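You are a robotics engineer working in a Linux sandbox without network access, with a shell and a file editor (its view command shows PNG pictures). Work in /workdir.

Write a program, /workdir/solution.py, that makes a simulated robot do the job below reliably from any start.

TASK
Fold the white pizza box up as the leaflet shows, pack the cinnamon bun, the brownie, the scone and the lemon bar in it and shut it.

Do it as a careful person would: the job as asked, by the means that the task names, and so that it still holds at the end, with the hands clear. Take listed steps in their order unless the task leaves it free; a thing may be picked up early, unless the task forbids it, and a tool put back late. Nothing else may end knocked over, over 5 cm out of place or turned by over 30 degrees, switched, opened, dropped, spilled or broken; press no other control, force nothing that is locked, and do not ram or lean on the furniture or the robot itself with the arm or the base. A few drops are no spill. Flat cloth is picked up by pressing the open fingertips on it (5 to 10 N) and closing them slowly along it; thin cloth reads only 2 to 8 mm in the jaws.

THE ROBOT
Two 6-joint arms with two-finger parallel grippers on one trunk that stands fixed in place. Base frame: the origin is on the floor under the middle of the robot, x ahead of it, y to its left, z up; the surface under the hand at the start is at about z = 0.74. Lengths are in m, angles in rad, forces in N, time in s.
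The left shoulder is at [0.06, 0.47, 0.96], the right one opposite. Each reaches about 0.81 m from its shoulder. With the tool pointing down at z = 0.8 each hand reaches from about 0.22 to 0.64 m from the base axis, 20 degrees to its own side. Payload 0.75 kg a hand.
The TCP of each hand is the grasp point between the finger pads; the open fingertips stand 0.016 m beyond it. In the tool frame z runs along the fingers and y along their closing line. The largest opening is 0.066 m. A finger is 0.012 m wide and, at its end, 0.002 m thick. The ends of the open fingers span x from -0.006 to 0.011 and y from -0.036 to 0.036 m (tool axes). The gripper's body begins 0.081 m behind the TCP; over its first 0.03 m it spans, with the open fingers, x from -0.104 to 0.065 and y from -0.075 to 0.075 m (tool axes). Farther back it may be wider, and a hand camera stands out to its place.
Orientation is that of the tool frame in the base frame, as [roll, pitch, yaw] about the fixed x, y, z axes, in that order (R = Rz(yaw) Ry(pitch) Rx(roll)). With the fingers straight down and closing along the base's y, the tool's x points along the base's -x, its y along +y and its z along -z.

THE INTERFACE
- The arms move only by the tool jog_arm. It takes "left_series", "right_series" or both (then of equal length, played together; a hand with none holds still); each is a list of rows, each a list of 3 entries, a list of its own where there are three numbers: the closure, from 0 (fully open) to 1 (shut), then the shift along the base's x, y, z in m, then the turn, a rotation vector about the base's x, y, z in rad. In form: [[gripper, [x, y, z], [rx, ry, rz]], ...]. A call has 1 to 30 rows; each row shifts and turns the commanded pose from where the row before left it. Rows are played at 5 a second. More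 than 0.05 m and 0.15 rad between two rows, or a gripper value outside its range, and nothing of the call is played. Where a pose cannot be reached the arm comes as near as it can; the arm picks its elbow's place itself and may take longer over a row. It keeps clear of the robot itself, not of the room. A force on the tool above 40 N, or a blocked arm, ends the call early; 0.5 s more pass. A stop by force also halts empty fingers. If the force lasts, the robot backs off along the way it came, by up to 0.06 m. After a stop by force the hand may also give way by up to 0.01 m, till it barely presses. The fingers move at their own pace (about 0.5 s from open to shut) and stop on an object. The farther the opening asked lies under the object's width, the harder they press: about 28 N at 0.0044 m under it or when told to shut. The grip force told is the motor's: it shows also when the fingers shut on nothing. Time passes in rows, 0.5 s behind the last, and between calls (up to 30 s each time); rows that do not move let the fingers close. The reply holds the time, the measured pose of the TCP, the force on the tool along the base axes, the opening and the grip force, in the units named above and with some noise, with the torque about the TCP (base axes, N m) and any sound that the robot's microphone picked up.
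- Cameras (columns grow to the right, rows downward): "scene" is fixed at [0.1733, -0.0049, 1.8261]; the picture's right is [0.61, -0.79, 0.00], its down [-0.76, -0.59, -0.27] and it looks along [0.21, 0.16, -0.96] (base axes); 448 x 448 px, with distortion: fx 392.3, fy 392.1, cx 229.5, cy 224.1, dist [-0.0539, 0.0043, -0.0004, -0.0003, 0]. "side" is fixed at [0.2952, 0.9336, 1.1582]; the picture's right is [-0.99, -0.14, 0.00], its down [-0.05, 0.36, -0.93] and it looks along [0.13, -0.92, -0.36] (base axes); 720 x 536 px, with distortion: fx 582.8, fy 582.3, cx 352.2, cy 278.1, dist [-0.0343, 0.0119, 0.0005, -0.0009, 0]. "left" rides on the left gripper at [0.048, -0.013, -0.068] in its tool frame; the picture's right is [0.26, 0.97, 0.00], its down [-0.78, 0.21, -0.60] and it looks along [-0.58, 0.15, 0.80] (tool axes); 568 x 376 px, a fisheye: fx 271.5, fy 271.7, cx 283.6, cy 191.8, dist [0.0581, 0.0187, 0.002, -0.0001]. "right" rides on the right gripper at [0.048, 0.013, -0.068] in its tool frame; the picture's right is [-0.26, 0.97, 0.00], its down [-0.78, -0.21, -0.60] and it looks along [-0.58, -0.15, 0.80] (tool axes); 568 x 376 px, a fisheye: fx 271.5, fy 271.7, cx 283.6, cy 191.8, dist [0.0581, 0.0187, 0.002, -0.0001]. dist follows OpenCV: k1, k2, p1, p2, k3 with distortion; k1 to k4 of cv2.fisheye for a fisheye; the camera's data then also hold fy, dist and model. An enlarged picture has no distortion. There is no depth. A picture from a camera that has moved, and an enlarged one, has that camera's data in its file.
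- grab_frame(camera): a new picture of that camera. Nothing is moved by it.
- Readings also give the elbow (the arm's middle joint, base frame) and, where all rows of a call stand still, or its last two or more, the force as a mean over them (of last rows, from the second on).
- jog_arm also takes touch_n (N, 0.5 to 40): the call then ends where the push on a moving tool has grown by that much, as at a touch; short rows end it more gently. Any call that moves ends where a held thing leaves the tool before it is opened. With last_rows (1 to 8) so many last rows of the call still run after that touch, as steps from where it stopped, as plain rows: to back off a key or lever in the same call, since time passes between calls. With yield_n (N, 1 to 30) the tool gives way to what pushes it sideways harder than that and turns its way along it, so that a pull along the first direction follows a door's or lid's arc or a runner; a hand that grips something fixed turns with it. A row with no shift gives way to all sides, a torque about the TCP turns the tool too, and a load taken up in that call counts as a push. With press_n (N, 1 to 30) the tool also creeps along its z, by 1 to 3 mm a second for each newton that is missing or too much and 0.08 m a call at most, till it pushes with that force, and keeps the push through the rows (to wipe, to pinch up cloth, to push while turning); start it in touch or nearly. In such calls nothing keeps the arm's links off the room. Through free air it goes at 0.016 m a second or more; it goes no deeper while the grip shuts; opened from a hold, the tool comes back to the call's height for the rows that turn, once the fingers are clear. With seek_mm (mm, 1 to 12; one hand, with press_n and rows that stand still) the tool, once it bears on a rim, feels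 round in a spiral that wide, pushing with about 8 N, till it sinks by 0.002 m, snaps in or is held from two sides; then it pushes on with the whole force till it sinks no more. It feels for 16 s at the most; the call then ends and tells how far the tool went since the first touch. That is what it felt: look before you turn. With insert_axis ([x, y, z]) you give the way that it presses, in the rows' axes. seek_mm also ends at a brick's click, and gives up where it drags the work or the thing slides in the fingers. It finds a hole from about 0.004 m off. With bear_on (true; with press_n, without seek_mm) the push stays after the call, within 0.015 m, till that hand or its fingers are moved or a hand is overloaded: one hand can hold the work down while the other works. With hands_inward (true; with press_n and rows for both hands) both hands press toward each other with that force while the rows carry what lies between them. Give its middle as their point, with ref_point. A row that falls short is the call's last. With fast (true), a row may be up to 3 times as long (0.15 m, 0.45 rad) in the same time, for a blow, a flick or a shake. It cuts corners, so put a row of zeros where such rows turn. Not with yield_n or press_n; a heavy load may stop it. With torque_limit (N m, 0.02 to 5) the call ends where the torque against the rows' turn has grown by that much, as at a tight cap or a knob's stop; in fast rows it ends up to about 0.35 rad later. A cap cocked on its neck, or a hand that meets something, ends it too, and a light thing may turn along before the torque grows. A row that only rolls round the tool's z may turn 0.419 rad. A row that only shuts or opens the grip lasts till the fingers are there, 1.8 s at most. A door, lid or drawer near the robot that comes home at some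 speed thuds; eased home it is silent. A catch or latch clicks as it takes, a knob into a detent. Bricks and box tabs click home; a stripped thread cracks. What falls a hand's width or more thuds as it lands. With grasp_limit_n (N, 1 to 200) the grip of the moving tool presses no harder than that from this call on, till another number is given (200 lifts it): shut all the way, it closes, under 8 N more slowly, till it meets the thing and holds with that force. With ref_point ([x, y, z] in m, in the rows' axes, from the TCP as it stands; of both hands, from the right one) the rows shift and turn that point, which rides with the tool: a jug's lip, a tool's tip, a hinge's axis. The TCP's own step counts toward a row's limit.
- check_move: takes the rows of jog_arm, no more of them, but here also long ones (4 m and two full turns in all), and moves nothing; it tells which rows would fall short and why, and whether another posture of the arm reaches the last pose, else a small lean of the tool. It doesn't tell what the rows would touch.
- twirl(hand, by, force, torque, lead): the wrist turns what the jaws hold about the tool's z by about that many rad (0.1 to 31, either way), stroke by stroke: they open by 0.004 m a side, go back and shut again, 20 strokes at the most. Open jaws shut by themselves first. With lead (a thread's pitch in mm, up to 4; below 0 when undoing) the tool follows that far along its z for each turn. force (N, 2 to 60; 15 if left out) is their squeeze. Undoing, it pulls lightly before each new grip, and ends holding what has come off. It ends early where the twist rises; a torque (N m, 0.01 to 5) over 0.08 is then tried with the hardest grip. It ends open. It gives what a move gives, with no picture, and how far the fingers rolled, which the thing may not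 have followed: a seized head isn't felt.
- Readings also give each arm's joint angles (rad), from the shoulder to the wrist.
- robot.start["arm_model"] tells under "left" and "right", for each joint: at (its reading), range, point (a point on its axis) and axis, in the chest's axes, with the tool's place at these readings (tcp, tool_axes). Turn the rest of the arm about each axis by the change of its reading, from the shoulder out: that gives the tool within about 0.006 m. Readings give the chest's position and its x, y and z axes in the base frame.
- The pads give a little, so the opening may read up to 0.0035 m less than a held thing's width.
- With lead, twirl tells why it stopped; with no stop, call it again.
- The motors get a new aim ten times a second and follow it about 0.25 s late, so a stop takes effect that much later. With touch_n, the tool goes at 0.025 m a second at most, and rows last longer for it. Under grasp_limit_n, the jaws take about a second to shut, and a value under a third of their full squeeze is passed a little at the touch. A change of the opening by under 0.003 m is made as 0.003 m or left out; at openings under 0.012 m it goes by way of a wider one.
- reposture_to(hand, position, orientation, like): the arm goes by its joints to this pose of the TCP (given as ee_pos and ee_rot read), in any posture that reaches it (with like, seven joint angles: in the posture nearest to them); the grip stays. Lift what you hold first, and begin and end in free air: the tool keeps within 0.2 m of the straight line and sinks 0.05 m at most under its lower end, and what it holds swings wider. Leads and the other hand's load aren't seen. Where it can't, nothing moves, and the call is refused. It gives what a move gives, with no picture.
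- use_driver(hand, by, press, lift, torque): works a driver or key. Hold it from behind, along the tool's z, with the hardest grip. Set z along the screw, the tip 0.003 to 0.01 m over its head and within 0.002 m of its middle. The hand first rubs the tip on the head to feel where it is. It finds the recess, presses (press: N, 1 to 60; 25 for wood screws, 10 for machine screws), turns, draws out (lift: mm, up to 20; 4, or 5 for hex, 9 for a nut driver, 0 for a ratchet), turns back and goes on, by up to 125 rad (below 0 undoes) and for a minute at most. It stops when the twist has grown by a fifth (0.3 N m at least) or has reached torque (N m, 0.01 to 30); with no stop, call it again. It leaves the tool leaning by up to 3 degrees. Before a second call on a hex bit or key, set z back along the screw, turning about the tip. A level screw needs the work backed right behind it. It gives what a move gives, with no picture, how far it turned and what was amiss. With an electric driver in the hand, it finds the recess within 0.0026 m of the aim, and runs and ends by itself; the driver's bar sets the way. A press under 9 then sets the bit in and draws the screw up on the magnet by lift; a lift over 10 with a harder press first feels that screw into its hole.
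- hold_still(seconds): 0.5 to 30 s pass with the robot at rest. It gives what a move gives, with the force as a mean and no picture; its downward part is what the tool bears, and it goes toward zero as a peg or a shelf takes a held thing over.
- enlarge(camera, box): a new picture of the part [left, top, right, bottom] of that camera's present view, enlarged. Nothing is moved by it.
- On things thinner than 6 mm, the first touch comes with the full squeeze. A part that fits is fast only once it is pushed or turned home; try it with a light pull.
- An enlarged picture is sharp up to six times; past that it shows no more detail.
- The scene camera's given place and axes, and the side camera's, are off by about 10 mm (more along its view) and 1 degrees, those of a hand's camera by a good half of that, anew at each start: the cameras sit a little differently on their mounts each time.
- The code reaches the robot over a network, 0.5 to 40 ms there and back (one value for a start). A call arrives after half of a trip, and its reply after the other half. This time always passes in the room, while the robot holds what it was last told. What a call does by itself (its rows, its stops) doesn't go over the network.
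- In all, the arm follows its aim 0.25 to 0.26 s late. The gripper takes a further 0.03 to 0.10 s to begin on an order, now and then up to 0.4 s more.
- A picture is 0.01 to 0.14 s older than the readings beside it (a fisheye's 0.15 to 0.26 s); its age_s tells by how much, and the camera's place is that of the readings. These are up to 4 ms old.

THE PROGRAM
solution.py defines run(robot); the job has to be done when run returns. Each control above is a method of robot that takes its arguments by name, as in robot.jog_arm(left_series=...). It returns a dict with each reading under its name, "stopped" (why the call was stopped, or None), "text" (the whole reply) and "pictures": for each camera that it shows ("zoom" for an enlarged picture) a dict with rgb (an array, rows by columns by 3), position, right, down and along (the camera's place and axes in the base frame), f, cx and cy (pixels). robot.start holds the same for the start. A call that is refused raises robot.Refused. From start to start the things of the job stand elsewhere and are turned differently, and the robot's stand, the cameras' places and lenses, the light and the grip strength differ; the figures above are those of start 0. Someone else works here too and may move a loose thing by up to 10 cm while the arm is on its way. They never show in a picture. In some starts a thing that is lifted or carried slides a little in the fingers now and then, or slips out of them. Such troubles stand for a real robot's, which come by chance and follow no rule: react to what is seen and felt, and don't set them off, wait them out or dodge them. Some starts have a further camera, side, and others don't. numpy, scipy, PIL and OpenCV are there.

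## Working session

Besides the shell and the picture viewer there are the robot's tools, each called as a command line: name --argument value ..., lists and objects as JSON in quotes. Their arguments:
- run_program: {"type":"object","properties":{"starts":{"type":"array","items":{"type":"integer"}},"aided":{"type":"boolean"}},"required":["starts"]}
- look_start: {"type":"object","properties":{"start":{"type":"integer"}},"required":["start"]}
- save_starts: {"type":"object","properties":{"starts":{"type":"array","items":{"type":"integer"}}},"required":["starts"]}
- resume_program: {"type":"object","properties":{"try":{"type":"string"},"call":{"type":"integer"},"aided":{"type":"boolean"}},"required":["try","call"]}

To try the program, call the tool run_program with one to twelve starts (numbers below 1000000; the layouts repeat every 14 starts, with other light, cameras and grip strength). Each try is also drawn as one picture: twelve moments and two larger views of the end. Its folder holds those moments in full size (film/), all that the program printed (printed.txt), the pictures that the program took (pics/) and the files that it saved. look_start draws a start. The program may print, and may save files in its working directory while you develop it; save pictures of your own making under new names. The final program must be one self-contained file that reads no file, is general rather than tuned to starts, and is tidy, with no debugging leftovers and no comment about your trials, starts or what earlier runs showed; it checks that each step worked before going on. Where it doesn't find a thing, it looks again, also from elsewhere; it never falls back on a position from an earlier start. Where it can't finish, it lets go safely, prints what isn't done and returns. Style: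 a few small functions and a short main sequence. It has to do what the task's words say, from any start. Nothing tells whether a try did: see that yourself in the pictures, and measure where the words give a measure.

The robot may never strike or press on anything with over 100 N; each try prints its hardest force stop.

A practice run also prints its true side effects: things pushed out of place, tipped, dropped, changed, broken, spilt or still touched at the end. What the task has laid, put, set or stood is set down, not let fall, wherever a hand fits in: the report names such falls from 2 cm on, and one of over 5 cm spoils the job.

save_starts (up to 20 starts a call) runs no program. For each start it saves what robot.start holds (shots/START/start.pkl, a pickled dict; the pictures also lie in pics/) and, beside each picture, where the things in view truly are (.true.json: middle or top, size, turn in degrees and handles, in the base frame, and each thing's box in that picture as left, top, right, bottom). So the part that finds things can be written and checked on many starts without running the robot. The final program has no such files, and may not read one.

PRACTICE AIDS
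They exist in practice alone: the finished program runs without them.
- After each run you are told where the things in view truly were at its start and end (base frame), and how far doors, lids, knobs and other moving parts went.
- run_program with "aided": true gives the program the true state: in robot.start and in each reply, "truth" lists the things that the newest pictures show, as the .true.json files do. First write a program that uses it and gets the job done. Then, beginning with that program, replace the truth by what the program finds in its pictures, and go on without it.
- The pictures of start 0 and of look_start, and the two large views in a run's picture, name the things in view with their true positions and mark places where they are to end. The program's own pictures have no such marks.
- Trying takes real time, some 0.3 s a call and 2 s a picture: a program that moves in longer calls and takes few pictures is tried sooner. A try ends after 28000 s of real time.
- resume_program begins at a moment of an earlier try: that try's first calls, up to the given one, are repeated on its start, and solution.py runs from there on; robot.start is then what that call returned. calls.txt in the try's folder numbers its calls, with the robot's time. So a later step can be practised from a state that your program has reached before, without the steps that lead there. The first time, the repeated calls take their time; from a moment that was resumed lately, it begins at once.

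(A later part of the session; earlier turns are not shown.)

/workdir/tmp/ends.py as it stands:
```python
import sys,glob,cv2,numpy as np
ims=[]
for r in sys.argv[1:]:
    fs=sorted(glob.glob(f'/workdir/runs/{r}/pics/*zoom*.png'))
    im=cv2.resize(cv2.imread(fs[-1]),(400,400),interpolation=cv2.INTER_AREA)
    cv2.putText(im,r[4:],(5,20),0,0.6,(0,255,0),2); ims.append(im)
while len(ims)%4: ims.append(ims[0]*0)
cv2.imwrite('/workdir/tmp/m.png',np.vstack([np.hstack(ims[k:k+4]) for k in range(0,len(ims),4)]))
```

run_program --starts '[190,196,197,198,199,200,201]'

```text
start 190: the program ran to its end; ended at 1243 s after 720 calls; force stops 0; side effects: none; picture: runs/101_start190/film.png
truly, at the start (base frame, m): white pizza box middle [0.35, -0.124, 0.741], turned 142.0 degrees; cinnamon bun middle [0.597, 0.025, 0.762], turned -32.0 degrees; white pizza box inside top [0.349, -0.125, 0.743], turned 142.0 degrees; brownie middle [0.522, 0.074, 0.761], turned -26.0 degrees; scone middle [0.57, 0.152, 0.763], turned -12.0 degrees; lemon bar middle [0.645, 0.104, 0.76], turned 53.0 degrees; white pizza box right front ear middle [0.337, 0.024, 0.741], turned to -0.0 degrees (shut 90.0, open 0.0); white pizza box inner wall middle [0.452, 0.005, 0.741], turned to 0.0 degrees (shut 90.0, open 0.0); white pizza box wall top middle [0.435, -0.017, 0.741], turned to -0.0 degrees (shut 90.0, open 0.0); white pizza box back wall middle [0.283, -0.208, 0.741], turned to -0.0 degrees (shut 90.0, open 0.0); white pizza box right side middle [0.27, -0.06, 0.741], turned to -0.0 degrees (shut 90.0, open 0.0); white pizza box front wall middle [0.417, -0.04, 0.741], turned to -0.0 degrees (shut 90.0, open 0.0); white pizza box left side middle [0.43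, -0.187, 0.741], turned to -0.0 degrees (shut 90.0, open 0.0); white pizza box right back ear middle [0.204, -0.144, 0.741], turned to 0.0 degrees (shut 90.0, open 0.0); white pizza box left back ear middle [0.363, -0.271, 0.741], turned to 0.0 degrees (shut 90.0, open 0.0); white pizza box left front ear middle [0.497, -0.103, 0.741], turned to -0.0 degrees (shut 90.0, open 0.0)
truly, at the end (base frame, m): white pizza box middle [0.395, -0.013, 0.741], turned -177.0 degrees; cinnamon bun middle [0.373, -0.057, 0.755], turned -94.0 degrees; white pizza box inside top [0.395, -0.015, 0.743], turned -177.0 degrees; brownie middle [0.361, 0.007, 0.754], turned -84.0 degrees; scone middle [0.419, 0.013, 0.757], turned -80.0 degrees; lemon bar middle [0.432, -0.048, 0.753], turned 94.0 degrees; box leaflet middle [0.627, -0.459, 0.873], turned -148.0 degrees
truly, parts that move: white pizza box right front ear turns from 90 (shut) to 0 (open) degrees: -0 at the start, -52.7 to 155.8 on the way, 89.6 at the end; white pizza box inner wall turns from 90 (shut) to 0 (open) degrees: 0 at the start, 0 to 109.7 on the way, 98.4 at the end; white pizza box wall top turns from 90 (shut) to 0 (open) degrees: -0 at the start, -0.3 to 97.2 on the way, 82 at the end; white pizza box back wall turns from 90 (shut) to 0 (open) degrees: -0 at the start, -2.1 to 90.5 on the way, 87.7 at the end; white pizza box right side turns from 90 (shut) to 0 (open) degrees: -0 at the start, -0 to 153.1 on the way, 89.6 at the end; white pizza box front wall turns from 90 (shut) to 0 (open) degrees: -0 at the start, -0.1 to 91.6 on the way, 89.6 at the end; white pizza box left side turns from 90 (shut) to 0 (open) degrees: -0 at the start, -0 to 147.7 on the way, 89.6 at the end; white pizza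 box right back ear turns from 90 (shut) to 0 (open) degrees: 0 at the start, -52.7 to 154.2 on the way, 89.5 at the end
The box is folded, packed and shut.

start 196: the program ran to its end; ended at 950 s after 507 calls; force stops 0; side effects: none; picture: runs/101_start196/film.png
truly, at the start (base frame, m): white pizza box middle [0.433, -0.027, 0.741], turned 160.0 degrees; cinnamon bun middle [0.441, 0.375, 0.762], turned 114.0 degrees; white pizza box inside top [0.433, -0.029, 0.743], turned 160.0 degrees; brownie middle [0.475, 0.293, 0.761], turned 120.0 degrees; scone middle [0.392, 0.254, 0.763], turned 134.0 degrees; lemon bar middle [0.356, 0.336, 0.76], turned -161.0 degrees; bun board middle [0.416, 0.315, 0.745], turned -66.0 degrees; white pizza box right side middle [0.337, 0.007, 0.741], turned to -0.0 degrees (shut 90.0, open 0.0); white pizza box right back ear middle [0.302, -0.093, 0.741], turned to 0.0 degrees (shut 90.0, open 0.0); white pizza box right front ear middle [0.374, 0.108, 0.741], turned to -0.0 degrees (shut 90.0, open 0.0); white pizza box back wall middle [0.397, -0.128, 0.741], turned to -0.0 degrees (shut 90.0, open 0.0); white pizza box right lid wing middle [0.276, -0.197, 0.741], turned to 0.0 degrees (shut 90.0, open 0.0); white pizza box front wall middle [0.47, 0.074, 0.741], turned to -0.0 degrees (shut 90.0, open 0.0); white pizza box inner wall middle [0.489, 0.128, 0.741], turned to 0.0 degrees (shut 90.0, open 0.0); white pizza box wall top middle [0.479, 0.101, 0.741], turned to -0.0 degrees (shut 90.0, open 0.0); white pizza box lid middle [0.363, -0.224, 0.741], turned to 0.0 degrees (shut 90.0, open 0.0)
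truly, at the end (base frame, m): white pizza box middle [0.388, 0.021, 0.741], turned 180.0 degrees; cinnamon bun middle [0.36, -0.023, 0.755], turned 39.0 degrees; white pizza box inside top [0.388, 0.019, 0.743], turned 180.0 degrees; brownie middle [0.355, 0.047, 0.754], turned 91.0 degrees; scone middle [0.418, 0.045, 0.757], turned 75.0 degrees; lemon bar middle [0.419, -0.015, 0.753], turned 89.0 degrees; bun board middle [0.416, 0.315, 0.745], turned -66.0 degrees
truly, parts that move: white pizza box right side turns from 90 (shut) to 0 (open) degrees: -0 at the start, -0 to 154.1 on the way, 89.6 at the end; white pizza box right back ear turns from 90 (shut) to 0 (open) degrees: 0 at the start, -56.3 to 156.7 on the way, 89.6 at the end; white pizza box right front ear turns from 90 (shut) to 0 (open) degrees: -0 at the start, -56.3 to 156.1 on the way, 89.6 at the end; white pizza box back wall turns from 90 (shut) to 0 (open) degrees: -0 at the start, -2 to 90.5 on the way, 87.7 at the end; white pizza box right lid wing turns from 90 (shut) to 0 (open) degrees: 0 at the start, 0 to 151.1 on the way, 89.1 at the end; white pizza box front wall turns from 90 (shut) to 0 (open) degrees: -0 at the start, -0 to 91.6 on the way, 89.6 at the end; white pizza box inner wall turns from 90 (shut) to 0 (open) degrees: 0 at the start, 0 to 106.7 on the way, 97.4 at the end; white pizza box wall top turns from 90 (shut) to 0 (open) degrees: -0 at the start, -0.1 to 97.4 on the way, 83 at the end
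The box is folded, packed and shut.

start 197: the program ran to its end; ended at 932 s after 496 calls; force stops 0; side effects: none; picture: runs/101_start197/film.png
truly, at the start (base frame, m): white pizza box middle [0.39, 0.006, 0.741], turned 180.0 degrees; cinnamon bun middle [0.442, 0.301, 0.762], turned 17.0 degrees; white pizza box inside top [0.39, 0.004, 0.743], turned 180.0 degrees; brownie middle [0.356, 0.277, 0.761], turned 23.0 degrees; scone middle [0.328, 0.365, 0.763], turned 37.0 degrees; lemon bar middle [0.414, 0.39, 0.76], turned 102.0 degrees; white pizza box right side middle [0.287, 0.006, 0.741], turned to -0.0 degrees (shut 90.0, open 0.0); white pizza box right back ear middle [0.287, -0.101, 0.741], turned to 0.0 degrees (shut 90.0, open 0.0); white pizza box right front ear middle [0.288, 0.114, 0.741], turned to -0.0 degrees (shut 90.0, open 0.0); white pizza box back wall middle [0.389, -0.101, 0.741], turned to -0.0 degrees (shut 90.0, open 0.0); white pizza box front wall middle [0.39, 0.113, 0.741], turned to -0.0 degrees (shut 90.0, open 0.0); white pizza box wall top middle [0.39, 0.142, 0.741], turned to -0.0 degrees (shut 90.0, open 0.0); white pizza box inner wall middle [0.39, 0.171, 0.741], turned to 0.0 degrees (shut 90.0, open 0.0); white pizza box left side middle [0.492, 0.006, 0.741], turned to -0.0 degrees (shut 90.0, open 0.0); white pizza box right lid wing middle [0.298, -0.206, 0.741], turned to 0.0 degrees (shut 90.0, open 0.0); bun board middle [0.385, 0.333, 0.745], turned -163.0 degrees
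truly, at the end (base frame, m): white pizza box middle [0.381, 0.017, 0.741], turned -179.0 degrees; cinnamon bun middle [0.357, -0.027, 0.755], turned -49.0 degrees; white pizza box inside top [0.381, 0.016, 0.743], turned -179.0 degrees; brownie middle [0.347, 0.039, 0.754], turned 2.0 degrees; scone middle [0.41, 0.042, 0.757], turned -32.0 degrees; lemon bar middle [0.415, -0.021, 0.753], turned 92.0 degrees; bun board middle [0.385, 0.333, 0.745], turned -163.0 degrees
truly, parts that move: white pizza box right side turns from 90 (shut) to 0 (open) degrees: -0 at the start, -0 to 150.7 on the way, 89.6 at the end; white pizza box right back ear turns from 90 (shut) to 0 (open) degrees: 0 at the start, -43.9 to 152.7 on the way, 89.7 at the end; white pizza box right front ear turns from 90 (shut) to 0 (open) degrees: -0 at the start, -43.9 to 156.3 on the way, 89.6 at the end; white pizza box back wall turns from 90 (shut) to 0 (open) degrees: -0 at the start, -1.8 to 90.5 on the way, 87.7 at the end; white pizza box front wall turns from 90 (shut) to 0 (open) degrees: -0 at the start, -0 to 91.8 on the way, 89.5 at the end; white pizza box wall top turns from 90 (shut) to 0 (open) degrees: -0 at the start, -0.2 to 97.2 on the way, 85.8 at the end; white pizza box inner wall turns from 90 (shut) to 0 (open) degrees: 0 at the start, 0 to 110.9 on the way, 94.6 at the end; white pizza box left side turns from 90 (shut) to 0 (open) degrees: -0 at the start, -0 to 147.7 on the way, 89.6 at the end
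The box is folded, packed and shut.

start 198: the program ran to its end; ended at 977 s after 510 calls; force stops 0; side effects: none; picture: runs/101_start198/film.png
truly, at the start (base frame, m): white pizza box middle [0.418, -0.05, 0.741], turned 150.0 degrees; cinnamon bun middle [0.378, 0.405, 0.762], turned 90.0 degrees; white pizza box inside top [0.417, -0.051, 0.743], turned 150.0 degrees; brownie middle [0.376, 0.316, 0.761], turned 96.0 degrees; scone middle [0.284, 0.315, 0.763], turned 110.0 degrees; lemon bar middle [0.285, 0.404, 0.76], turned 175.0 degrees; white pizza box right side middle [0.329, 0.002, 0.741], turned to -0.0 degrees (shut 90.0, open 0.0); white pizza box right back ear middle [0.275, -0.09, 0.741], turned to 0.0 degrees (shut 90.0, open 0.0); white pizza box right front ear middle [0.384, 0.094, 0.741], turned to -0.0 degrees (shut 90.0, open 0.0); white pizza box back wall middle [0.363, -0.143, 0.741], turned to -0.0 degrees (shut 90.0, open 0.0); white pizza box front wall middle [0.472, 0.043, 0.741], turned to -0.0 degrees (shut 90.0, open 0.0); white pizza box right lid wing middle [0.231, -0.187, 0.741], turned to 0.0 degrees (shut 90.0, open 0.0); white pizza box wall top middle [0.486, 0.067, 0.741], turned to -0.0 degrees (shut 90.0, open 0.0); white pizza box inner wall middle [0.501, 0.092, 0.741], turned to 0.0 degrees (shut 90.0, open 0.0); bun board middle [0.331, 0.36, 0.745], turned -90.0 degrees; white pizza box lid middle [0.312, -0.23, 0.741], turned to 0.0 degrees (shut 90.0, open 0.0)
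truly, at the end (base frame, m): white pizza box middle [0.389, 0.018, 0.741], turned 180.0 degrees; cinnamon bun middle [0.362, -0.022, 0.755], turned 12.0 degrees; white pizza box inside top [0.389, 0.016, 0.743], turned 180.0 degrees; brownie middle [0.357, 0.045, 0.754], turned 2.0 degrees; scone middle [0.419, 0.044, 0.756], turned 54.0 degrees; lemon bar middle [0.422, -0.02, 0.753], turned 89.0 degrees; bun board middle [0.331, 0.36, 0.745], turned -90.0 degrees; towel middle [0.518, 0.535, 0.756], its own corners [[0.572, 0.636, 0.745], [0.435, 0.614, 0.742], [0.442, 0.417, 0.743], [0.594, 0.466, 0.741]], 26% lying open
truly, parts that move: white pizza box right side turns from 90 (shut) to 0 (open) degrees: -0 at the start, -0 to 152.6 on the way, 89.6 at the end; white pizza box right back ear turns from 90 (shut) to 0 (open) degrees: 0 at the start, -51.3 to 156.5 on the way, 89.5 at the end; white pizza box right front ear turns from 90 (shut) to 0 (open) degrees: -0 at the start, -51.4 to 154 on the way, 89.6 at the end; white pizza box back wall turns from 90 (shut) to 0 (open) degrees: -0 at the start, -1.9 to 90.5 on the way, 87.7 at the end; white pizza box front wall turns from 90 (shut) to 0 (open) degrees: -0 at the start, -0 to 91.8 on the way, 89.5 at the end; white pizza box right lid wing turns from 90 (shut) to 0 (open) degrees: 0 at the start, 0 to 158.3 on the way, 93.3 at the end; white pizza box wall top turns from 90 (shut) to 0 (open) degrees: -0 at the start, -0.1 to 96.3 on the way, 85.4 at the end; white pizza box inner wall turns from 90 (shut) to 0 (open) degrees: 0 at the start, 0 to 110 on the way, 95 at the end
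The box is folded, packed and shut.

start 199: the program ran to its end; ended at 959 s after 510 calls; force stops 0; side effects: none; picture: runs/101_start199/film.png
truly, at the start (base frame, m): white pizza box middle [0.4, -0.003, 0.741], turned -151.0 degrees; cinnamon bun middle [0.484, 0.324, 0.762], turned 89.0 degrees; white pizza box inside top [0.401, -0.004, 0.743], turned -151.0 degrees; brownie middle [0.481, 0.235, 0.761], turned 95.0 degrees; scone middle [0.389, 0.236, 0.763], turned 109.0 degrees; lemon bar middle [0.391, 0.325, 0.76], turned 174.0 degrees; white pizza box right side middle [0.311, -0.053, 0.741], turned to -0.0 degrees (shut 90.0, open 0.0); white pizza box front wall middle [0.347, 0.091, 0.741], turned to -0.0 degrees (shut 90.0, open 0.0); white pizza box right front ear middle [0.258, 0.041, 0.741], turned to -0.0 degrees (shut 90.0, open 0.0); white pizza box right back ear middle [0.364, -0.146, 0.741], turned to 0.0 degrees (shut 90.0, open 0.0); white pizza box back wall middle [0.453, -0.096, 0.741], turned to -0.0 degrees (shut 90.0, open 0.0); white pizza box wall top middle [0.333, 0.116, 0.741], turned to -0.0 degrees (shut 90.0, open 0.0); white pizza box left side middle [0.489, 0.048, 0.741], turned to -0.0 degrees (shut 90.0, open 0.0); white pizza box inner wall middle [0.319, 0.141, 0.741], turned to -0.0 degrees (shut 90.0, open 0.0); white pizza box left front ear middle [0.436, 0.141, 0.741], turned to -0.0 degrees (shut 90.0, open 0.0); white pizza box left back ear middle [0.541, -0.046, 0.741], turned to 0.0 degrees (shut 90.0, open 0.0)
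truly, at the end (base frame, m): white pizza box middle [0.392, 0.018, 0.741], turned 179.0 degrees; cinnamon bun middle [0.362, -0.023, 0.755], turned -10.0 degrees; white pizza box inside top [0.392, 0.016, 0.743], turned 179.0 degrees; brownie middle [0.36, 0.042, 0.754], turned 0.0 degrees; scone middle [0.422, 0.044, 0.757], turned 53.0 degrees; lemon bar middle [0.423, -0.021, 0.753], turned 89.0 degrees; bun board middle [0.437, 0.28, 0.745], turned -91.0 degrees
truly, parts that move: white pizza box right side turns from 90 (shut) to 0 (open) degrees: -0 at the start, -0 to 153.3 on the way, 89.6 at the end; white pizza box front wall turns from 90 (shut) to 0 (open) degrees: -0 at the start, -0 to 91.9 on the way, 89.5 at the end; white pizza box right front ear turns from 90 (shut) to 0 (open) degrees: -0 at the start, -53.6 to 156.4 on the way, 89.6 at the end; white pizza box right back ear turns from 90 (shut) to 0 (open) degrees: 0 at the start, -53.5 to 153.2 on the way, 89.5 at the end; white pizza box back wall turns from 90 (shut) to 0 (open) degrees: -0 at the start, -1.8 to 90.5 on the way, 87.7 at the end; white pizza box wall top turns from 90 (shut) to 0 (open) degrees: -0 at the start, -0.2 to 97.6 on the way, 83.7 at the end; white pizza box left side turns from 90 (shut) to 0 (open) degrees: -0 at the start, -0 to 147.7 on the way, 89.6 at the end; white pizza box inner wall turns from 90 (shut) to 0 (open) degrees: -0 at the start, -0 to 107 on the way, 96.7 at the end
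The box is folded, packed and shut.

start 200: the program ran to its end; ended at 958 s after 498 calls; force stops 0; side effects: none; picture: runs/101_start200/film.png
truly, at the start (base frame, m): white pizza box middle [0.369, -0.051, 0.741], turned -174.0 degrees; cinnamon bun middle [0.473, 0.325, 0.762], turned 91.0 degrees; white pizza box inside top [0.369, -0.053, 0.743], turned -174.0 degrees; brownie middle [0.473, 0.236, 0.761], turned 97.0 degrees; scone middle [0.381, 0.233, 0.763], turned 111.0 degrees; lemon bar middle [0.38, 0.322, 0.76], turned 176.0 degrees; bun board middle [0.427, 0.279, 0.745], turned -89.0 degrees; white pizza box right front ear middle [0.256, 0.044, 0.741], turned to -0.0 degrees (shut 90.0, open 0.0); white pizza box right side middle [0.268, -0.063, 0.741], turned to -0.0 degrees (shut 90.0, open 0.0); white pizza box front wall middle [0.357, 0.055, 0.741], turned to -0.0 degrees (shut 90.0, open 0.0); white pizza box wall top middle [0.354, 0.084, 0.741], turned to -0.0 degrees (shut 90.0, open 0.0); white pizza box inner wall middle [0.351, 0.112, 0.741], turned to 0.0 degrees (shut 90.0, open 0.0); white pizza box right back ear middle [0.28, -0.169, 0.741], turned to 0.0 degrees (shut 90.0, open 0.0); white pizza box left front ear middle [0.459, 0.067, 0.741], turned to -0.0 degrees (shut 90.0, open 0.0); white pizza box back wall middle [0.381, -0.158, 0.741], turned to -0.0 degrees (shut 90.0, open 0.0); white pizza box left side middle [0.471, -0.04, 0.741], turned to -0.0 degrees (shut 90.0, open 0.0)
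truly, at the end (base frame, m): white pizza box middle [0.384, 0.019, 0.741], turned -178.0 degrees; cinnamon bun middle [0.358, -0.027, 0.755], turned 75.0 degrees; white pizza box inside top [0.384, 0.018, 0.743], turned -178.0 degrees; brownie middle [0.35, 0.042, 0.754], turned 3.0 degrees; scone middle [0.411, 0.045, 0.757], turned 59.0 degrees; lemon bar middle [0.419, -0.019, 0.753], turned 92.0 degrees; bun board middle [0.427, 0.279, 0.745], turned -89.0 degrees
truly, parts that move: white pizza box right front ear turns from 90 (shut) to 0 (open) degrees: -0 at the start, -53.3 to 157.1 on the way, 89.6 at the end; white pizza box right side turns from 90 (shut) to 0 (open) degrees: -0 at the start, -0 to 153.2 on the way, 89.6 at the end; white pizza box front wall turns from 90 (shut) to 0 (open) degrees: -0 at the start, -0 to 91.3 on the way, 89.5 at the end; white pizza box wall top turns from 90 (shut) to 0 (open) degrees: -0 at the start, -0.2 to 97.3 on the way, 86.3 at the end; white pizza box inner wall turns from 90 (shut) to 0 (open) degrees: 0 at the start, 0 to 110 on the way, 94.1 at the end; white pizza box right back ear turns from 90 (shut) to 0 (open) degrees: 0 at the start, -53.3 to 154.1 on the way, 89.7 at the end; white pizza box left front ear turns from 90 (shut) to 0 (open) degrees: -0 at the start, -36.4 to 156.4 on the way, 89.6 at the end; white pizza box back wall turns from 90 (shut) to 0 (open) degrees: -0 at the start, -1.8 to 90.5 on the way, 87.7 at the end
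Could not crease the near wing yet.
The box is folded, packed and shut.

start 201: the program ran to its end; ended at 951 s after 503 calls; force stops 0; side effects: none; picture: runs/101_start201/film.png
truly, at the start (base frame, m): white pizza box middle [0.471, -0.064, 0.741], turned -162.0 degrees; cinnamon bun middle [0.458, 0.333, 0.762], turned 99.0 degrees; white pizza box inside top [0.471, -0.066, 0.743], turned -162.0 degrees; brownie middle [0.47, 0.245, 0.761], turned 105.0 degrees; scone middle [0.379, 0.23, 0.763], turned 119.0 degrees; lemon bar middle [0.366, 0.318, 0.76], turned -176.0 degrees; white pizza box right front ear middle [0.34, 0.006, 0.741], turned to -0.0 degrees (shut 90.0, open 0.0); white pizza box right side middle [0.374, -0.096, 0.741], turned to -0.0 degrees (shut 90.0, open 0.0); white pizza box front wall middle [0.437, 0.038, 0.741], turned to -0.0 degrees (shut 90.0, open 0.0); white pizza box wall top middle [0.428, 0.065, 0.741], turned to -0.0 degrees (shut 90.0, open 0.0); white pizza box inner wall middle [0.419, 0.092, 0.741], turned to 0.0 degrees (shut 90.0, open 0.0); white pizza box right back ear middle [0.408, -0.198, 0.741], turned to 0.0 degrees (shut 90.0, open 0.0); white pizza box back wall middle [0.505, -0.166, 0.741], turned to -0.0 degrees (shut 90.0, open 0.0); white pizza box left front ear middle [0.534, 0.07, 0.741], turned to -0.0 degrees (shut 90.0, open 0.0); white pizza box left side middle [0.568, -0.032, 0.741], turned to -0.0 degrees (shut 90.0, open 0.0); bun board middle [0.418, 0.281, 0.745], turned -81.0 degrees
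truly, at the end (base frame, m): white pizza box middle [0.382, 0.015, 0.741], turned -180.0 degrees; cinnamon bun middle [0.356, -0.03, 0.755], turned 34.0 degrees; white pizza box inside top [0.382, 0.014, 0.743], turned -180.0 degrees; brownie middle [0.351, 0.039, 0.754], turned 2.0 degrees; scone middle [0.411, 0.039, 0.757], turned 72.0 degrees; lemon bar middle [0.415, -0.026, 0.753], turned 90.0 degrees; bun board middle [0.418, 0.281, 0.745], turned -81.0 degrees
truly, parts that move: white pizza box right front ear turns from 90 (shut) to 0 (open) degrees: -0 at the start, -45.7 to 156.7 on the way, 89.6 at the end; white pizza box right side turns from 90 (shut) to 0 (open) degrees: -0 at the start, -0 to 151.1 on the way, 89.6 at the end; white pizza box front wall turns from 90 (shut) to 0 (open) degrees: -0 at the start, -0 to 91.9 on the way, 89.5 at the end; white pizza box wall top turns from 90 (shut) to 0 (open) degrees: -0 at the start, -0.1 to 97.6 on the way, 83.4 at the end; white pizza box inner wall turns from 90 (shut) to 0 (open) degrees: 0 at the start, 0 to 110.5 on the way, 97 at the end; white pizza box right back ear turns from 90 (shut) to 0 (open) degrees: 0 at the start, -45.6 to 152.9 on the way, 89.8 at the end; white pizza box back wall turns from 90 (shut) to 0 (open) degrees: -0 at the start, -1.9 to 90.5 on the way, 87.7 at the end; white pizza box left front ear turns from 90 (shut) to 0 (open) degrees: -0 at the start, -41.8 to 156 on the way, 89.6 at the end
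Could not pack the cinnamon bun: the cinnamon bun is not under the hand.
The box is folded, packed and shut.
```

run_program --starts '[202,203,204,205,206,207,208,209]'

```text
start 202: the program ran to its end; ended at 958 s after 503 calls; force stops 0; side effects: none; picture: runs/102_start202/film.png
truly, at the start (base frame, m): white pizza box middle [0.449, -0.088, 0.741], turned 157.0 degrees; cinnamon bun middle [0.328, 0.352, 0.762], turned -176.0 degrees; white pizza box inside top [0.448, -0.09, 0.743], turned 157.0 degrees; brownie middle [0.417, 0.355, 0.761], turned -170.0 degrees; scone middle [0.424, 0.264, 0.763], turned -156.0 degrees; lemon bar middle [0.335, 0.259, 0.76], turned -91.0 degrees; white pizza box right side middle [0.355, -0.048, 0.741], turned to -0.0 degrees (shut 90.0, open 0.0); white pizza box right back ear middle [0.313, -0.147, 0.741], turned to 0.0 degrees (shut 90.0, open 0.0); white pizza box right front ear middle [0.397, 0.05, 0.741], turned to -0.0 degrees (shut 90.0, open 0.0); white pizza box back wall middle [0.407, -0.187, 0.741], turned to -0.0 degrees (shut 90.0, open 0.0); white pizza box front wall middle [0.491, 0.01, 0.741], turned to -0.0 degrees (shut 90.0, open 0.0); white pizza box wall top middle [0.503, 0.037, 0.741], turned to -0.0 degrees (shut 90.0, open 0.0); white pizza box right lid wing middle [0.281, -0.248, 0.741], turned to 0.0 degrees (shut 90.0, open 0.0); bun board middle [0.376, 0.308, 0.745], turned 4.0 degrees; white pizza box left side middle [0.543, -0.129, 0.741], turned to -0.0 degrees (shut 90.0, open 0.0); white pizza box inner wall middle [0.514, 0.063, 0.741], turned to 0.0 degrees (shut 90.0, open 0.0)
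truly, at the end (base frame, m): white pizza box middle [0.384, 0.02, 0.741], turned -180.0 degrees; cinnamon bun middle [0.36, -0.025, 0.755], turned 169.0 degrees; white pizza box inside top [0.384, 0.018, 0.743], turned -180.0 degrees; brownie middle [0.351, 0.041, 0.754], turned 91.0 degrees; scone middle [0.412, 0.047, 0.757], turned 144.0 degrees; lemon bar middle [0.419, -0.018, 0.753], turned -89.0 degrees; bun board middle [0.376, 0.308, 0.745], turned 4.0 degrees
truly, parts that move: white pizza box right side turns from 90 (shut) to 0 (open) degrees: -0 at the start, -0 to 153.2 on the way, 89.6 at the end; white pizza box right back ear turns from 90 (shut) to 0 (open) degrees: 0 at the start, -53.1 to 153.9 on the way, 89.7 at the end; white pizza box right front ear turns from 90 (shut) to 0 (open) degrees: -0 at the start, -53.1 to 156.5 on the way, 89.6 at the end; white pizza box back wall turns from 90 (shut) to 0 (open) degrees: -0 at the start, -1.8 to 90.5 on the way, 87.7 at the end; white pizza box front wall turns from 90 (shut) to 0 (open) degrees: -0 at the start, -0 to 91.6 on the way, 89.5 at the end; white pizza box wall top turns from 90 (shut) to 0 (open) degrees: -0 at the start, -0.2 to 88.1 on the way, 85 at the end; white pizza box right lid wing turns from 90 (shut) to 0 (open) degrees: 0 at the start, 0 to 155.2 on the way, 91.2 at the end; white pizza box left side turns from 90 (shut) to 0 (open) degrees: -0 at the start, -0 to 150.3 on the way, 89.6 at the end
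The box is folded, packed and shut.

start 203: the program ran to its end; ended at 972 s after 520 calls; force stops 0; side effects: none; picture: runs/102_start203/film.png
truly, at the start (base frame, m): white pizza box middle [0.447, -0.067, 0.741], turned 160.0 degrees; cinnamon bun middle [0.484, 0.341, 0.762], turned 87.0 degrees; white pizza box inside top [0.446, -0.068, 0.743], turned 160.0 degrees; brownie middle [0.478, 0.252, 0.761], turned 93.0 degrees; scone middle [0.386, 0.256, 0.763], turned 107.0 degrees; lemon bar middle [0.391, 0.344, 0.76], turned 172.0 degrees; bun board middle [0.435, 0.298, 0.745], turned -93.0 degrees; white pizza box right side middle [0.351, -0.032, 0.741], turned to -0.0 degrees (shut 90.0, open 0.0); white pizza box right back ear middle [0.314, -0.132, 0.741], turned to 0.0 degrees (shut 90.0, open 0.0); white pizza box right front ear middle [0.388, 0.069, 0.741], turned to -0.0 degrees (shut 90.0, open 0.0); white pizza box back wall middle [0.41, -0.168, 0.741], turned to -0.0 degrees (shut 90.0, open 0.0); white pizza box front wall middle [0.484, 0.034, 0.741], turned to -0.0 degrees (shut 90.0, open 0.0); white pizza box right lid wing middle [0.287, -0.235, 0.741], turned to 0.0 degrees (shut 90.0, open 0.0); white pizza box wall top middle [0.494, 0.061, 0.741], turned to -0.0 degrees (shut 90.0, open 0.0); white pizza box inner wall middle [0.504, 0.088, 0.741], turned to 0.0 degrees (shut 90.0, open 0.0); white pizza box lid middle [0.375, -0.263, 0.741], turned to 0.0 degrees (shut 90.0, open 0.0)
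truly, at the end (base frame, m): white pizza box middle [0.383, 0.026, 0.741], turned -180.0 degrees; cinnamon bun middle [0.356, -0.019, 0.755], turned 15.0 degrees; white pizza box inside top [0.383, 0.024, 0.743], turned -180.0 degrees; brownie middle [0.351, 0.047, 0.754], turned 2.0 degrees; scone middle [0.411, 0.047, 0.757], turned 46.0 degrees; lemon bar middle [0.416, -0.012, 0.753], turned 90.0 degrees; bun board middle [0.435, 0.298, 0.745], turned -93.0 degrees
truly, parts that move: white pizza box right side turns from 90 (shut) to 0 (open) degrees: -0 at the start, -0 to 154.2 on the way, 89.7 at the end; white pizza box right back ear turns from 90 (shut) to 0 (open) degrees: 0 at the start, -56.6 to 155.1 on the way, 89.5 at the end; white pizza box right front ear turns from 90 (shut) to 0 (open) degrees: -0 at the start, -56.7 to 157 on the way, 89.6 at the end; white pizza box back wall turns from 90 (shut) to 0 (open) degrees: -0 at the start, -1.8 to 90.5 on the way, 87.7 at the end; white pizza box front wall turns from 90 (shut) to 0 (open) degrees: -0 at the start, -0 to 90.9 on the way, 89.5 at the end; white pizza box right lid wing turns from 90 (shut) to 0 (open) degrees: 0 at the start, 0 to 158.8 on the way, 93.6 at the end; white pizza box wall top turns from 90 (shut) to 0 (open) degrees: -0 at the start, -0.1 to 96.3 on the way, 83.8 at the end; white pizza box inner wall turns from 90 (shut) to 0 (open) degrees: 0 at the start, 0 to 109.7 on the way, 96.7 at the end
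Could not pack the lemon bar: the lemon bar is not under the hand.
The box is folded, packed and shut.

start 204: the program ran to its end; ended at 1029 s after 552 calls; force stops 0; side effects: none; picture: runs/102_start204/film.png
truly, at the start (base frame, m): white pizza box middle [0.35, -0.124, 0.741], turned 142.0 degrees; cinnamon bun middle [0.597, 0.025, 0.762], turned -32.0 degrees; white pizza box inside top [0.349, -0.125, 0.743], turned 142.0 degrees; brownie middle [0.522, 0.074, 0.761], turned -26.0 degrees; scone middle [0.57, 0.152, 0.763], turned -12.0 degrees; lemon bar middle [0.645, 0.104, 0.76], turned 53.0 degrees; white pizza box right front ear middle [0.337, 0.024, 0.741], turned to -0.0 degrees (shut 90.0, open 0.0); white pizza box inner wall middle [0.452, 0.005, 0.741], turned to 0.0 degrees (shut 90.0, open 0.0); white pizza box wall top middle [0.435, -0.017, 0.741], turned to -0.0 degrees (shut 90.0, open 0.0); white pizza box front wall middle [0.417, -0.04, 0.741], turned to -0.0 degrees (shut 90.0, open 0.0); white pizza box right side middle [0.27, -0.06, 0.741], turned to -0.0 degrees (shut 90.0, open 0.0); white pizza box right back ear middle [0.204, -0.144, 0.741], turned to 0.0 degrees (shut 90.0, open 0.0); white pizza box back wall middle [0.283, -0.208, 0.741], turned to -0.0 degrees (shut 90.0, open 0.0); bun board middle [0.583, 0.088, 0.745], turned 148.0 degrees; white pizza box right lid wing middle [0.146, -0.233, 0.741], turned to 0.0 degrees (shut 90.0, open 0.0); white pizza box left side middle [0.43, -0.187, 0.741], turned to -0.0 degrees (shut 90.0, open 0.0)
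truly, at the end (base frame, m): white pizza box middle [0.389, -0.015, 0.741], turned -177.0 degrees; cinnamon bun middle [0.368, -0.058, 0.755], turned -89.0 degrees; white pizza box inside top [0.389, -0.017, 0.743], turned -177.0 degrees; brownie middle [0.355, 0.006, 0.754], turned -85.0 degrees; scone middle [0.417, 0.012, 0.757], turned -75.0 degrees; lemon bar middle [0.426, -0.053, 0.753], turned 92.0 degrees; box leaflet middle [0.628, -0.461, 0.873], turned -147.0 degrees
truly, parts that move: white pizza box right front ear turns from 90 (shut) to 0 (open) degrees: -0 at the start, -51.3 to 155.3 on the way, 89.6 at the end; white pizza box inner wall turns from 90 (shut) to 0 (open) degrees: 0 at the start, -1.3 to 107.3 on the way, 96.7 at the end; white pizza box wall top turns from 90 (shut) to 0 (open) degrees: -0 at the start, -1.7 to 96.7 on the way, 83.7 at the end; white pizza box front wall turns from 90 (shut) to 0 (open) degrees: -0 at the start, -0 to 91.4 on the way, 89.5 at the end; white pizza box right side turns from 90 (shut) to 0 (open) degrees: -0 at the start, -0 to 152.6 on the way, 89.6 at the end; white pizza box right back ear turns from 90 (shut) to 0 (open) degrees: 0 at the start, -51.2 to 156.5 on the way, 89.5 at the end; white pizza box back wall turns from 90 (shut) to 0 (open) degrees: -0 at the start, -1.9 to 90.5 on the way, 87.7 at the end; white pizza box right lid wing turns from 90 (shut) to 0 (open) degrees: 0 at the start, 0 to 154.4 on the way, 91.2 at the end
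The box is folded, packed and shut.

start 205: the program ran to its end; ended at 1021 s after 537 calls; force stops 0; side effects: none; picture: runs/102_start205/film.png
truly, at the start (base frame, m): white pizza box middle [0.325, -0.183, 0.741], turned 167.0 degrees; cinnamon bun middle [0.576, 0.044, 0.762], turned -36.0 degrees; white pizza box inside top [0.325, -0.185, 0.743], turned 167.0 degrees; brownie middle [0.506, 0.098, 0.761], turned -30.0 degrees; scone middle [0.559, 0.173, 0.763], turned -16.0 degrees; lemon bar middle [0.631, 0.12, 0.76], turned 49.0 degrees; white pizza box front wall middle [0.35, -0.079, 0.741], turned to -0.0 degrees (shut 90.0, open 0.0); white pizza box wall top middle [0.356, -0.05, 0.741], turned to -0.0 degrees (shut 90.0, open 0.0); white pizza box right side middle [0.226, -0.16, 0.741], turned to -0.0 degrees (shut 90.0, open 0.0); white pizza box right front ear middle [0.25, -0.055, 0.741], turned to -0.0 degrees (shut 90.0, open 0.0); white pizza box inner wall middle [0.363, -0.023, 0.741], turned to 0.0 degrees (shut 90.0, open 0.0); white pizza box left side middle [0.425, -0.206, 0.741], turned to -0.0 degrees (shut 90.0, open 0.0); white pizza box left front ear middle [0.449, -0.101, 0.741], turned to -0.0 degrees (shut 90.0, open 0.0); white pizza box back wall middle [0.301, -0.288, 0.741], turned to -0.0 degrees (shut 90.0, open 0.0); bun board middle [0.568, 0.109, 0.745], turned 144.0 degrees; white pizza box right back ear middle [0.202, -0.264, 0.741], turned to 0.0 degrees (shut 90.0, open 0.0)
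truly, at the end (base frame, m): white pizza box middle [0.386, -0.037, 0.741], turned 180.0 degrees; cinnamon bun middle [0.362, -0.08, 0.755], turned -90.0 degrees; white pizza box inside top [0.386, -0.039, 0.743], turned 180.0 degrees; brownie middle [0.353, -0.014, 0.754], turned -89.0 degrees; scone middle [0.413, -0.012, 0.757], turned -79.0 degrees; lemon bar middle [0.419, -0.071, 0.753], turned 91.0 degrees; box leaflet middle [0.601, -0.431, 0.873], turned -122.0 degrees
truly, parts that move: white pizza box front wall turns from 90 (shut) to 0 (open) degrees: -0 at the start, -0.1 to 91.4 on the way, 89.6 at the end; white pizza box wall top turns from 90 (shut) to 0 (open) degrees: -0 at the start, -0.1 to 96.4 on the way, 82.8 at the end; white pizza box right side turns from 90 (shut) to 0 (open) degrees: -0 at the start, -0 to 152.8 on the way, 89.6 at the end; white pizza box right front ear turns from 90 (shut) to 0 (open) degrees: -0 at the start, -51.9 to 154.5 on the way, 89.6 at the end; white pizza box inner wall turns from 90 (shut) to 0 (open) degrees: 0 at the start, 0 to 110 on the way, 97.6 at the end; white pizza box left side turns from 90 (shut) to 0 (open) degrees: -0 at the start, -0 to 150.3 on the way, 89.6 at the end; white pizza box left front ear turns from 90 (shut) to 0 (open) degrees: -0 at the start, -41.4 to 156.3 on the way, 89.6 at the end; white pizza box back wall turns from 90 (shut) to 0 (open) degrees: -0 at the start, -2 to 90.5 on the way, 87.7 at the end
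The box is folded, packed and shut.

start 206: the program ran to its end; ended at 1265 s after 726 calls; force stops 0; side effects: none; picture: runs/102_start206/film.png
truly, at the start (base frame, m): white pizza box middle [0.37, -0.252, 0.741], turned 115.0 degrees; cinnamon bun middle [0.512, -0.048, 0.762], turned -34.0 degrees; white pizza box inside top [0.368, -0.252, 0.743], turned 115.0 degrees; brownie middle [0.44, 0.003, 0.761], turned -28.0 degrees; scone middle [0.49, 0.08, 0.763], turned -14.0 degrees; lemon bar middle [0.563, 0.03, 0.76], turned 51.0 degrees; white pizza box right side middle [0.326, -0.159, 0.741], turned to -0.0 degrees (shut 90.0, open 0.0); white pizza box back wall middle [0.272, -0.297, 0.741], turned to -0.0 degrees (shut 90.0, open 0.0); white pizza box right back ear middle [0.23, -0.204, 0.741], turned to 0.0 degrees (shut 90.0, open 0.0); white pizza box left side middle [0.413, -0.344, 0.741], turned to -0.0 degrees (shut 90.0, open 0.0); white pizza box front wall middle [0.467, -0.206, 0.741], turned to -0.0 degrees (shut 90.0, open 0.0); white pizza box right front ear middle [0.424, -0.114, 0.741], turned to -0.0 degrees (shut 90.0, open 0.0); white pizza box left back ear middle [0.316, -0.389, 0.741], turned to 0.0 degrees (shut 90.0, open 0.0); white pizza box wall top middle [0.493, -0.194, 0.741], turned to -0.0 degrees (shut 90.0, open 0.0); white pizza box left front ear middle [0.51, -0.299, 0.741], turned to -0.0 degrees (shut 90.0, open 0.0); white pizza box inner wall middle [0.519, -0.182, 0.741], turned to 0.0 degrees (shut 90.0, open 0.0)
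truly, at the end (base frame, m): white pizza box middle [0.389, -0.166, 0.741], turned -179.0 degrees; cinnamon bun middle [0.364, -0.209, 0.755], turned -88.0 degrees; white pizza box inside top [0.389, -0.167, 0.743], turned -179.0 degrees; brownie middle [0.356, -0.136, 0.754], turned -90.0 degrees; scone middle [0.42, -0.133, 0.757], turned -74.0 degrees; lemon bar middle [0.424, -0.191, 0.753], turned 93.0 degrees; white pizza box right back ear middle [0.343, -0.245, 0.767], turned to 89.6 degrees (shut 90.0, open 0.0); box leaflet middle [0.531, -0.488, 0.873], turned -137.0 degrees; white pizza box back wall middle [0.391, -0.248, 0.767], turned to 87.7 degrees (shut 90.0, open 0.0); white pizza box right lid wing middle [0.318, -0.172, 0.769], turned to 92.2 degrees (shut 90.0, open 0.0); white pizza box left back ear middle [0.439, -0.243, 0.767], turned to 89.6 degrees (shut 90.0, open 0.0); white pizza box right side middle [0.313, -0.167, 0.767], turned to 89.7 degrees (shut 90.0, open 0.0); white pizza box lid middle [0.389, -0.173, 0.789], turned to 94.8 degrees (shut 90.0, open 0.0)
truly, parts that move: white pizza box right side turns from 90 (shut) to 0 (open) degrees: -0 at the start, -0 to 154.1 on the way, 89.7 at the end; white pizza box back wall turns from 90 (shut) to 0 (open) degrees: -0 at the start, -2.1 to 90.5 on the way, 87.7 at the end; white pizza box right back ear turns from 90 (shut) to 0 (open) degrees: 0 at the start, -56.2 to 153.2 on the way, 89.6 at the end; white pizza box left side turns from 90 (shut) to 0 (open) degrees: -0 at the start, -0 to 156.9 on the way, 89.7 at the end; white pizza box front wall turns from 90 (shut) to 0 (open) degrees: -0 at the start, -0.1 to 91.7 on the way, 89.6 at the end; white pizza box right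 front ear turns from 90 (shut) to 0 (open) degrees: -0 at the start, -56.3 to 156.7 on the way, 89.6 at the end; white pizza box left back ear turns from 90 (shut) to 0 (open) degrees: 0 at the start, -64.5 to 156 on the way, 89.6 at the end; white pizza box wall top turns from 90 (shut) to 0 (open) degrees: -0 at the start, -0.1 to 97.5 on the way, 81.8 at the end
Could not put the board back: the fingers have slipped onto the board.
Could not put the board back: the fingers have slipped onto the board.
The box is folded, packed and shut.

start 207: the program ran to its end; ended at 949 s after 500 calls; force stops 0; side effects: none; picture: runs/102_start207/film.png
truly, at the start (base frame, m): white pizza box middle [0.386, -0.029, 0.741], turned 171.0 degrees; cinnamon bun middle [0.267, 0.449, 0.762], turned -171.0 degrees; white pizza box inside top [0.386, -0.03, 0.743], turned 171.0 degrees; brownie middle [0.355, 0.46, 0.761], turned -165.0 degrees; scone middle [0.37, 0.37, 0.763], turned -151.0 degrees; lemon bar middle [0.282, 0.357, 0.76], turned -86.0 degrees; white pizza box right side middle [0.285, -0.013, 0.741], turned to -0.0 degrees (shut 90.0, open 0.0); white pizza box right front ear middle [0.302, 0.093, 0.741], turned to -0.0 degrees (shut 90.0, open 0.0); white pizza box front wall middle [0.403, 0.077, 0.741], turned to -0.0 degrees (shut 90.0, open 0.0); white pizza box wall top middle [0.407, 0.106, 0.741], turned to -0.0 degrees (shut 90.0, open 0.0); white pizza box right back ear middle [0.269, -0.118, 0.741], turned to 0.0 degrees (shut 90.0, open 0.0); white pizza box inner wall middle [0.411, 0.134, 0.741], turned to 0.0 degrees (shut 90.0, open 0.0); white pizza box back wall middle [0.369, -0.135, 0.741], turned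 to -0.0 degrees (shut 90.0, open 0.0); bun board middle [0.318, 0.409, 0.745], turned 9.0 degrees; white pizza box left side middle [0.487, -0.044, 0.741], turned to -0.0 degrees (shut 90.0, open 0.0); white pizza box left front ear middle [0.503, 0.062, 0.741], turned to -0.0 degrees (shut 90.0, open 0.0)
truly, at the end (base frame, m): white pizza box middle [0.38, 0.022, 0.741], turned -179.0 degrees; cinnamon bun middle [0.355, -0.022, 0.755], turned 131.0 degrees; white pizza box inside top [0.38, 0.021, 0.743], turned -179.0 degrees; brownie middle [0.348, 0.043, 0.754], turned 92.0 degrees; scone middle [0.407, 0.046, 0.757], turned 137.0 degrees; lemon bar middle [0.416, -0.016, 0.753], turned -88.0 degrees; bun board middle [0.318, 0.409, 0.745], turned 9.0 degrees; towel middle [0.518, 0.535, 0.756], its own corners [[0.572, 0.636, 0.745], [0.435, 0.614, 0.742], [0.442, 0.417, 0.743], [0.594, 0.466, 0.741]], 26% lying open
truly, parts that move: white pizza box right side turns from 90 (shut) to 0 (open) degrees: -0 at the start, -0 to 151.8 on the way, 89.6 at the end; white pizza box right front ear turns from 90 (shut) to 0 (open) degrees: -0 at the start, -48.3 to 156 on the way, 89.6 at the end; white pizza box front wall turns from 90 (shut) to 0 (open) degrees: -0 at the start, -0 to 91.2 on the way, 89.6 at the end; white pizza box wall top turns from 90 (shut) to 0 (open) degrees: -0 at the start, -0.1 to 97.5 on the way, 82.8 at the end; white pizza box right back ear turns from 90 (shut) to 0 (open) degrees: 0 at the start, -48.2 to 153.4 on the way, 89.7 at the end; white pizza box inner wall turns from 90 (shut) to 0 (open) degrees: 0 at the start, 0 to 110 on the way, 97.6 at the end; white pizza box back wall turns from 90 (shut) to 0 (open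) degrees: -0 at the start, -1.8 to 90.5 on the way, 87.7 at the end; white pizza box left side turns from 90 (shut) to 0 (open) degrees: -0 at the start, -0 to 152.5 on the way, 89.6 at the end
The box is folded, packed and shut.

start 208: the program ran to its end; ended at 994 s after 554 calls; force stops 0; side effects: none; picture: runs/102_start208/film.png
truly, at the start (base frame, m): white pizza box middle [0.332, -0.161, 0.741], turned 153.0 degrees; cinnamon bun middle [0.471, 0.129, 0.762], turned -150.0 degrees; white pizza box inside top [0.331, -0.163, 0.743], turned 153.0 degrees; brownie middle [0.549, 0.172, 0.761], turned -144.0 degrees; scone middle [0.596, 0.092, 0.763], turned -130.0 degrees; lemon bar middle [0.518, 0.049, 0.76], turned -65.0 degrees; white pizza box front wall middle [0.38, -0.065, 0.741], turned to -0.0 degrees (shut 90.0, open 0.0); white pizza box wall top middle [0.393, -0.04, 0.741], turned to -0.0 degrees (shut 90.0, open 0.0); white pizza box right side middle [0.241, -0.115, 0.741], turned to -0.0 degrees (shut 90.0, open 0.0); white pizza box right front ear middle [0.289, -0.019, 0.741], turned to -0.0 degrees (shut 90.0, open 0.0); white pizza box inner wall middle [0.406, -0.014, 0.741], turned to 0.0 degrees (shut 90.0, open 0.0); white pizza box left side middle [0.423, -0.207, 0.741], turned to -0.0 degrees (shut 90.0, open 0.0); white pizza box left front ear middle [0.471, -0.111, 0.741], turned to -0.0 degrees (shut 90.0, open 0.0); white pizza box back wall middle [0.283, -0.257, 0.741], turned to -0.0 degrees (shut 90.0, open 0.0); white pizza box right back ear middle [0.192, -0.21, 0.741], turned to 0.0 degrees (shut 90.0, open 0.0); white pizza box left back ear middle [0.374, -0.302, 0.741],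 turned to 0.0 degrees (shut 90.0, open 0.0)
truly, at the end (base frame, m): white pizza box middle [0.373, -0.032, 0.741], turned -176.0 degrees; cinnamon bun middle [0.348, -0.079, 0.755], turned 166.0 degrees; white pizza box inside top [0.373, -0.033, 0.743], turned -176.0 degrees; brownie middle [0.339, -0.009, 0.754], turned -176.0 degrees; scone middle [0.4, -0.003, 0.757], turned 178.0 degrees; lemon bar middle [0.409, -0.067, 0.753], turned -87.0 degrees; white pizza box right back ear middle [0.33, -0.113, 0.767], turned to 89.6 degrees (shut 90.0, open 0.0)
truly, parts that move: white pizza box front wall turns from 90 (shut) to 0 (open) degrees: -0 at the start, -0 to 91.3 on the way, 89.5 at the end; white pizza box wall top turns from 90 (shut) to 0 (open) degrees: -0 at the start, -0.2 to 97.2 on the way, 85.6 at the end; white pizza box right side turns from 90 (shut) to 0 (open) degrees: -0 at the start, -0 to 154.6 on the way, 89.6 at the end; white pizza box right front ear turns from 90 (shut) to 0 (open) degrees: -0 at the start, -57.9 to 155.5 on the way, 89.6 at the end; white pizza box inner wall turns from 90 (shut) to 0 (open) degrees: 0 at the start, 0 to 106.7 on the way, 94.8 at the end; white pizza box left side turns from 90 (shut) to 0 (open) degrees: -0 at the start, -0 to 148.3 on the way, 89.2 at the end; white pizza box left front ear turns from 90 (shut) to 0 (open) degrees: -0 at the start, -33.7 to 154.1 on the way, 89.6 at the end; white pizza box back wall turns from 90 (shut) to 0 (open) degrees: -0 at the start, -2 to 90.5 on the way, 87.7 at the end
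The box is folded, packed and shut.

start 209: the program ran to its end; ended at 925 s after 488 calls; force stops 0; side effects: none; picture: runs/102_start209/film.png
truly, at the start (base frame, m): white pizza box middle [0.459, 0.002, 0.741], turned -176.0 degrees; cinnamon bun middle [0.468, 0.335, 0.762], turned 66.0 degrees; white pizza box inside top [0.459, 0.001, 0.743], turned -176.0 degrees; brownie middle [0.431, 0.254, 0.761], turned 72.0 degrees; scone middle [0.346, 0.289, 0.763], turned 86.0 degrees; lemon bar middle [0.382, 0.371, 0.76], turned 151.0 degrees; white pizza box right side middle [0.357, -0.005, 0.741], turned to -0.0 degrees (shut 90.0, open 0.0); white pizza box right front ear middle [0.35, 0.103, 0.741], turned to -0.0 degrees (shut 90.0, open 0.0); white pizza box right back ear middle [0.364, -0.111, 0.741], turned to 0.0 degrees (shut 90.0, open 0.0); white pizza box front wall middle [0.451, 0.109, 0.741], turned to -0.0 degrees (shut 90.0, open 0.0); white pizza box wall top middle [0.449, 0.138, 0.741], turned to -0.0 degrees (shut 90.0, open 0.0); white pizza box inner wall middle [0.447, 0.167, 0.741], turned to 0.0 degrees (shut 90.0, open 0.0); white pizza box back wall middle [0.466, -0.105, 0.741], turned to -0.0 degrees (shut 90.0, open 0.0); white pizza box right lid wing middle [0.382, -0.216, 0.741], turned to 0.0 degrees (shut 90.0, open 0.0); white pizza box left side middle [0.561, 0.009, 0.741], turned to -0.0 degrees (shut 90.0, open 0.0); white pizza box left front ear middle [0.553, 0.117, 0.741], turned to -0.0 degrees (shut 90.0, open 0.0)
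truly, at the end (base frame, m): white pizza box middle [0.388, 0.018, 0.741], turned 179.0 degrees; cinnamon bun middle [0.36, -0.031, 0.755], turned -7.0 degrees; white pizza box inside top [0.388, 0.016, 0.743], turned 179.0 degrees; brownie middle [0.357, 0.042, 0.754], turned 2.0 degrees; scone middle [0.418, 0.043, 0.757], turned 28.0 degrees; lemon bar middle [0.421, -0.022, 0.753], turned 91.0 degrees; bun board middle [0.407, 0.312, 0.745], turned -113.0 degrees
truly, parts that move: white pizza box right side turns from 90 (shut) to 0 (open) degrees: -0 at the start, -0 to 151.3 on the way, 89.6 at the end; white pizza box right front ear turns from 90 (shut) to 0 (open) degrees: -0 at the start, -46.4 to 156.6 on the way, 89.6 at the end; white pizza box right back ear turns from 90 (shut) to 0 (open) degrees: 0 at the start, -46.3 to 152.7 on the way, 89.8 at the end; white pizza box front wall turns from 90 (shut) to 0 (open) degrees: -0 at the start, -0 to 91.2 on the way, 89.6 at the end; white pizza box wall top turns from 90 (shut) to 0 (open) degrees: -0 at the start, -0.1 to 97.6 on the way, 82.5 at the end; white pizza box inner wall turns from 90 (shut) to 0 (open) degrees: 0 at the start, 0 to 111 on the way, 97.9 at the end; white pizza box back wall turns from 90 (shut) to 0 (open) degrees: -0 at the start, -1.8 to 90.5 on the way, 87.7 at the end; white pizza box right lid wing turns from 90 (shut) to 0 (open) degrees: 0 at the start, 0 to 158 on the way, 92.9 at the end
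The box is folded, packed and shut.
```

```bash
cd /workdir && md5sum solution.py runs/102_start209/solution.py runs/101_start190/solution.py && python3 tmp/ends.py $(ls runs | grep -E "^10[12]_") && cp tmp/m.png tmp/ends_102.png
```

```text
c7c2cbb240931dfffa0b77dac108289b  solution.py
c7c2cbb240931dfffa0b77dac108289b  runs/102_start209/solution.py
c7c2cbb240931dfffa0b77dac108289b  runs/101_start190/solution.py
```

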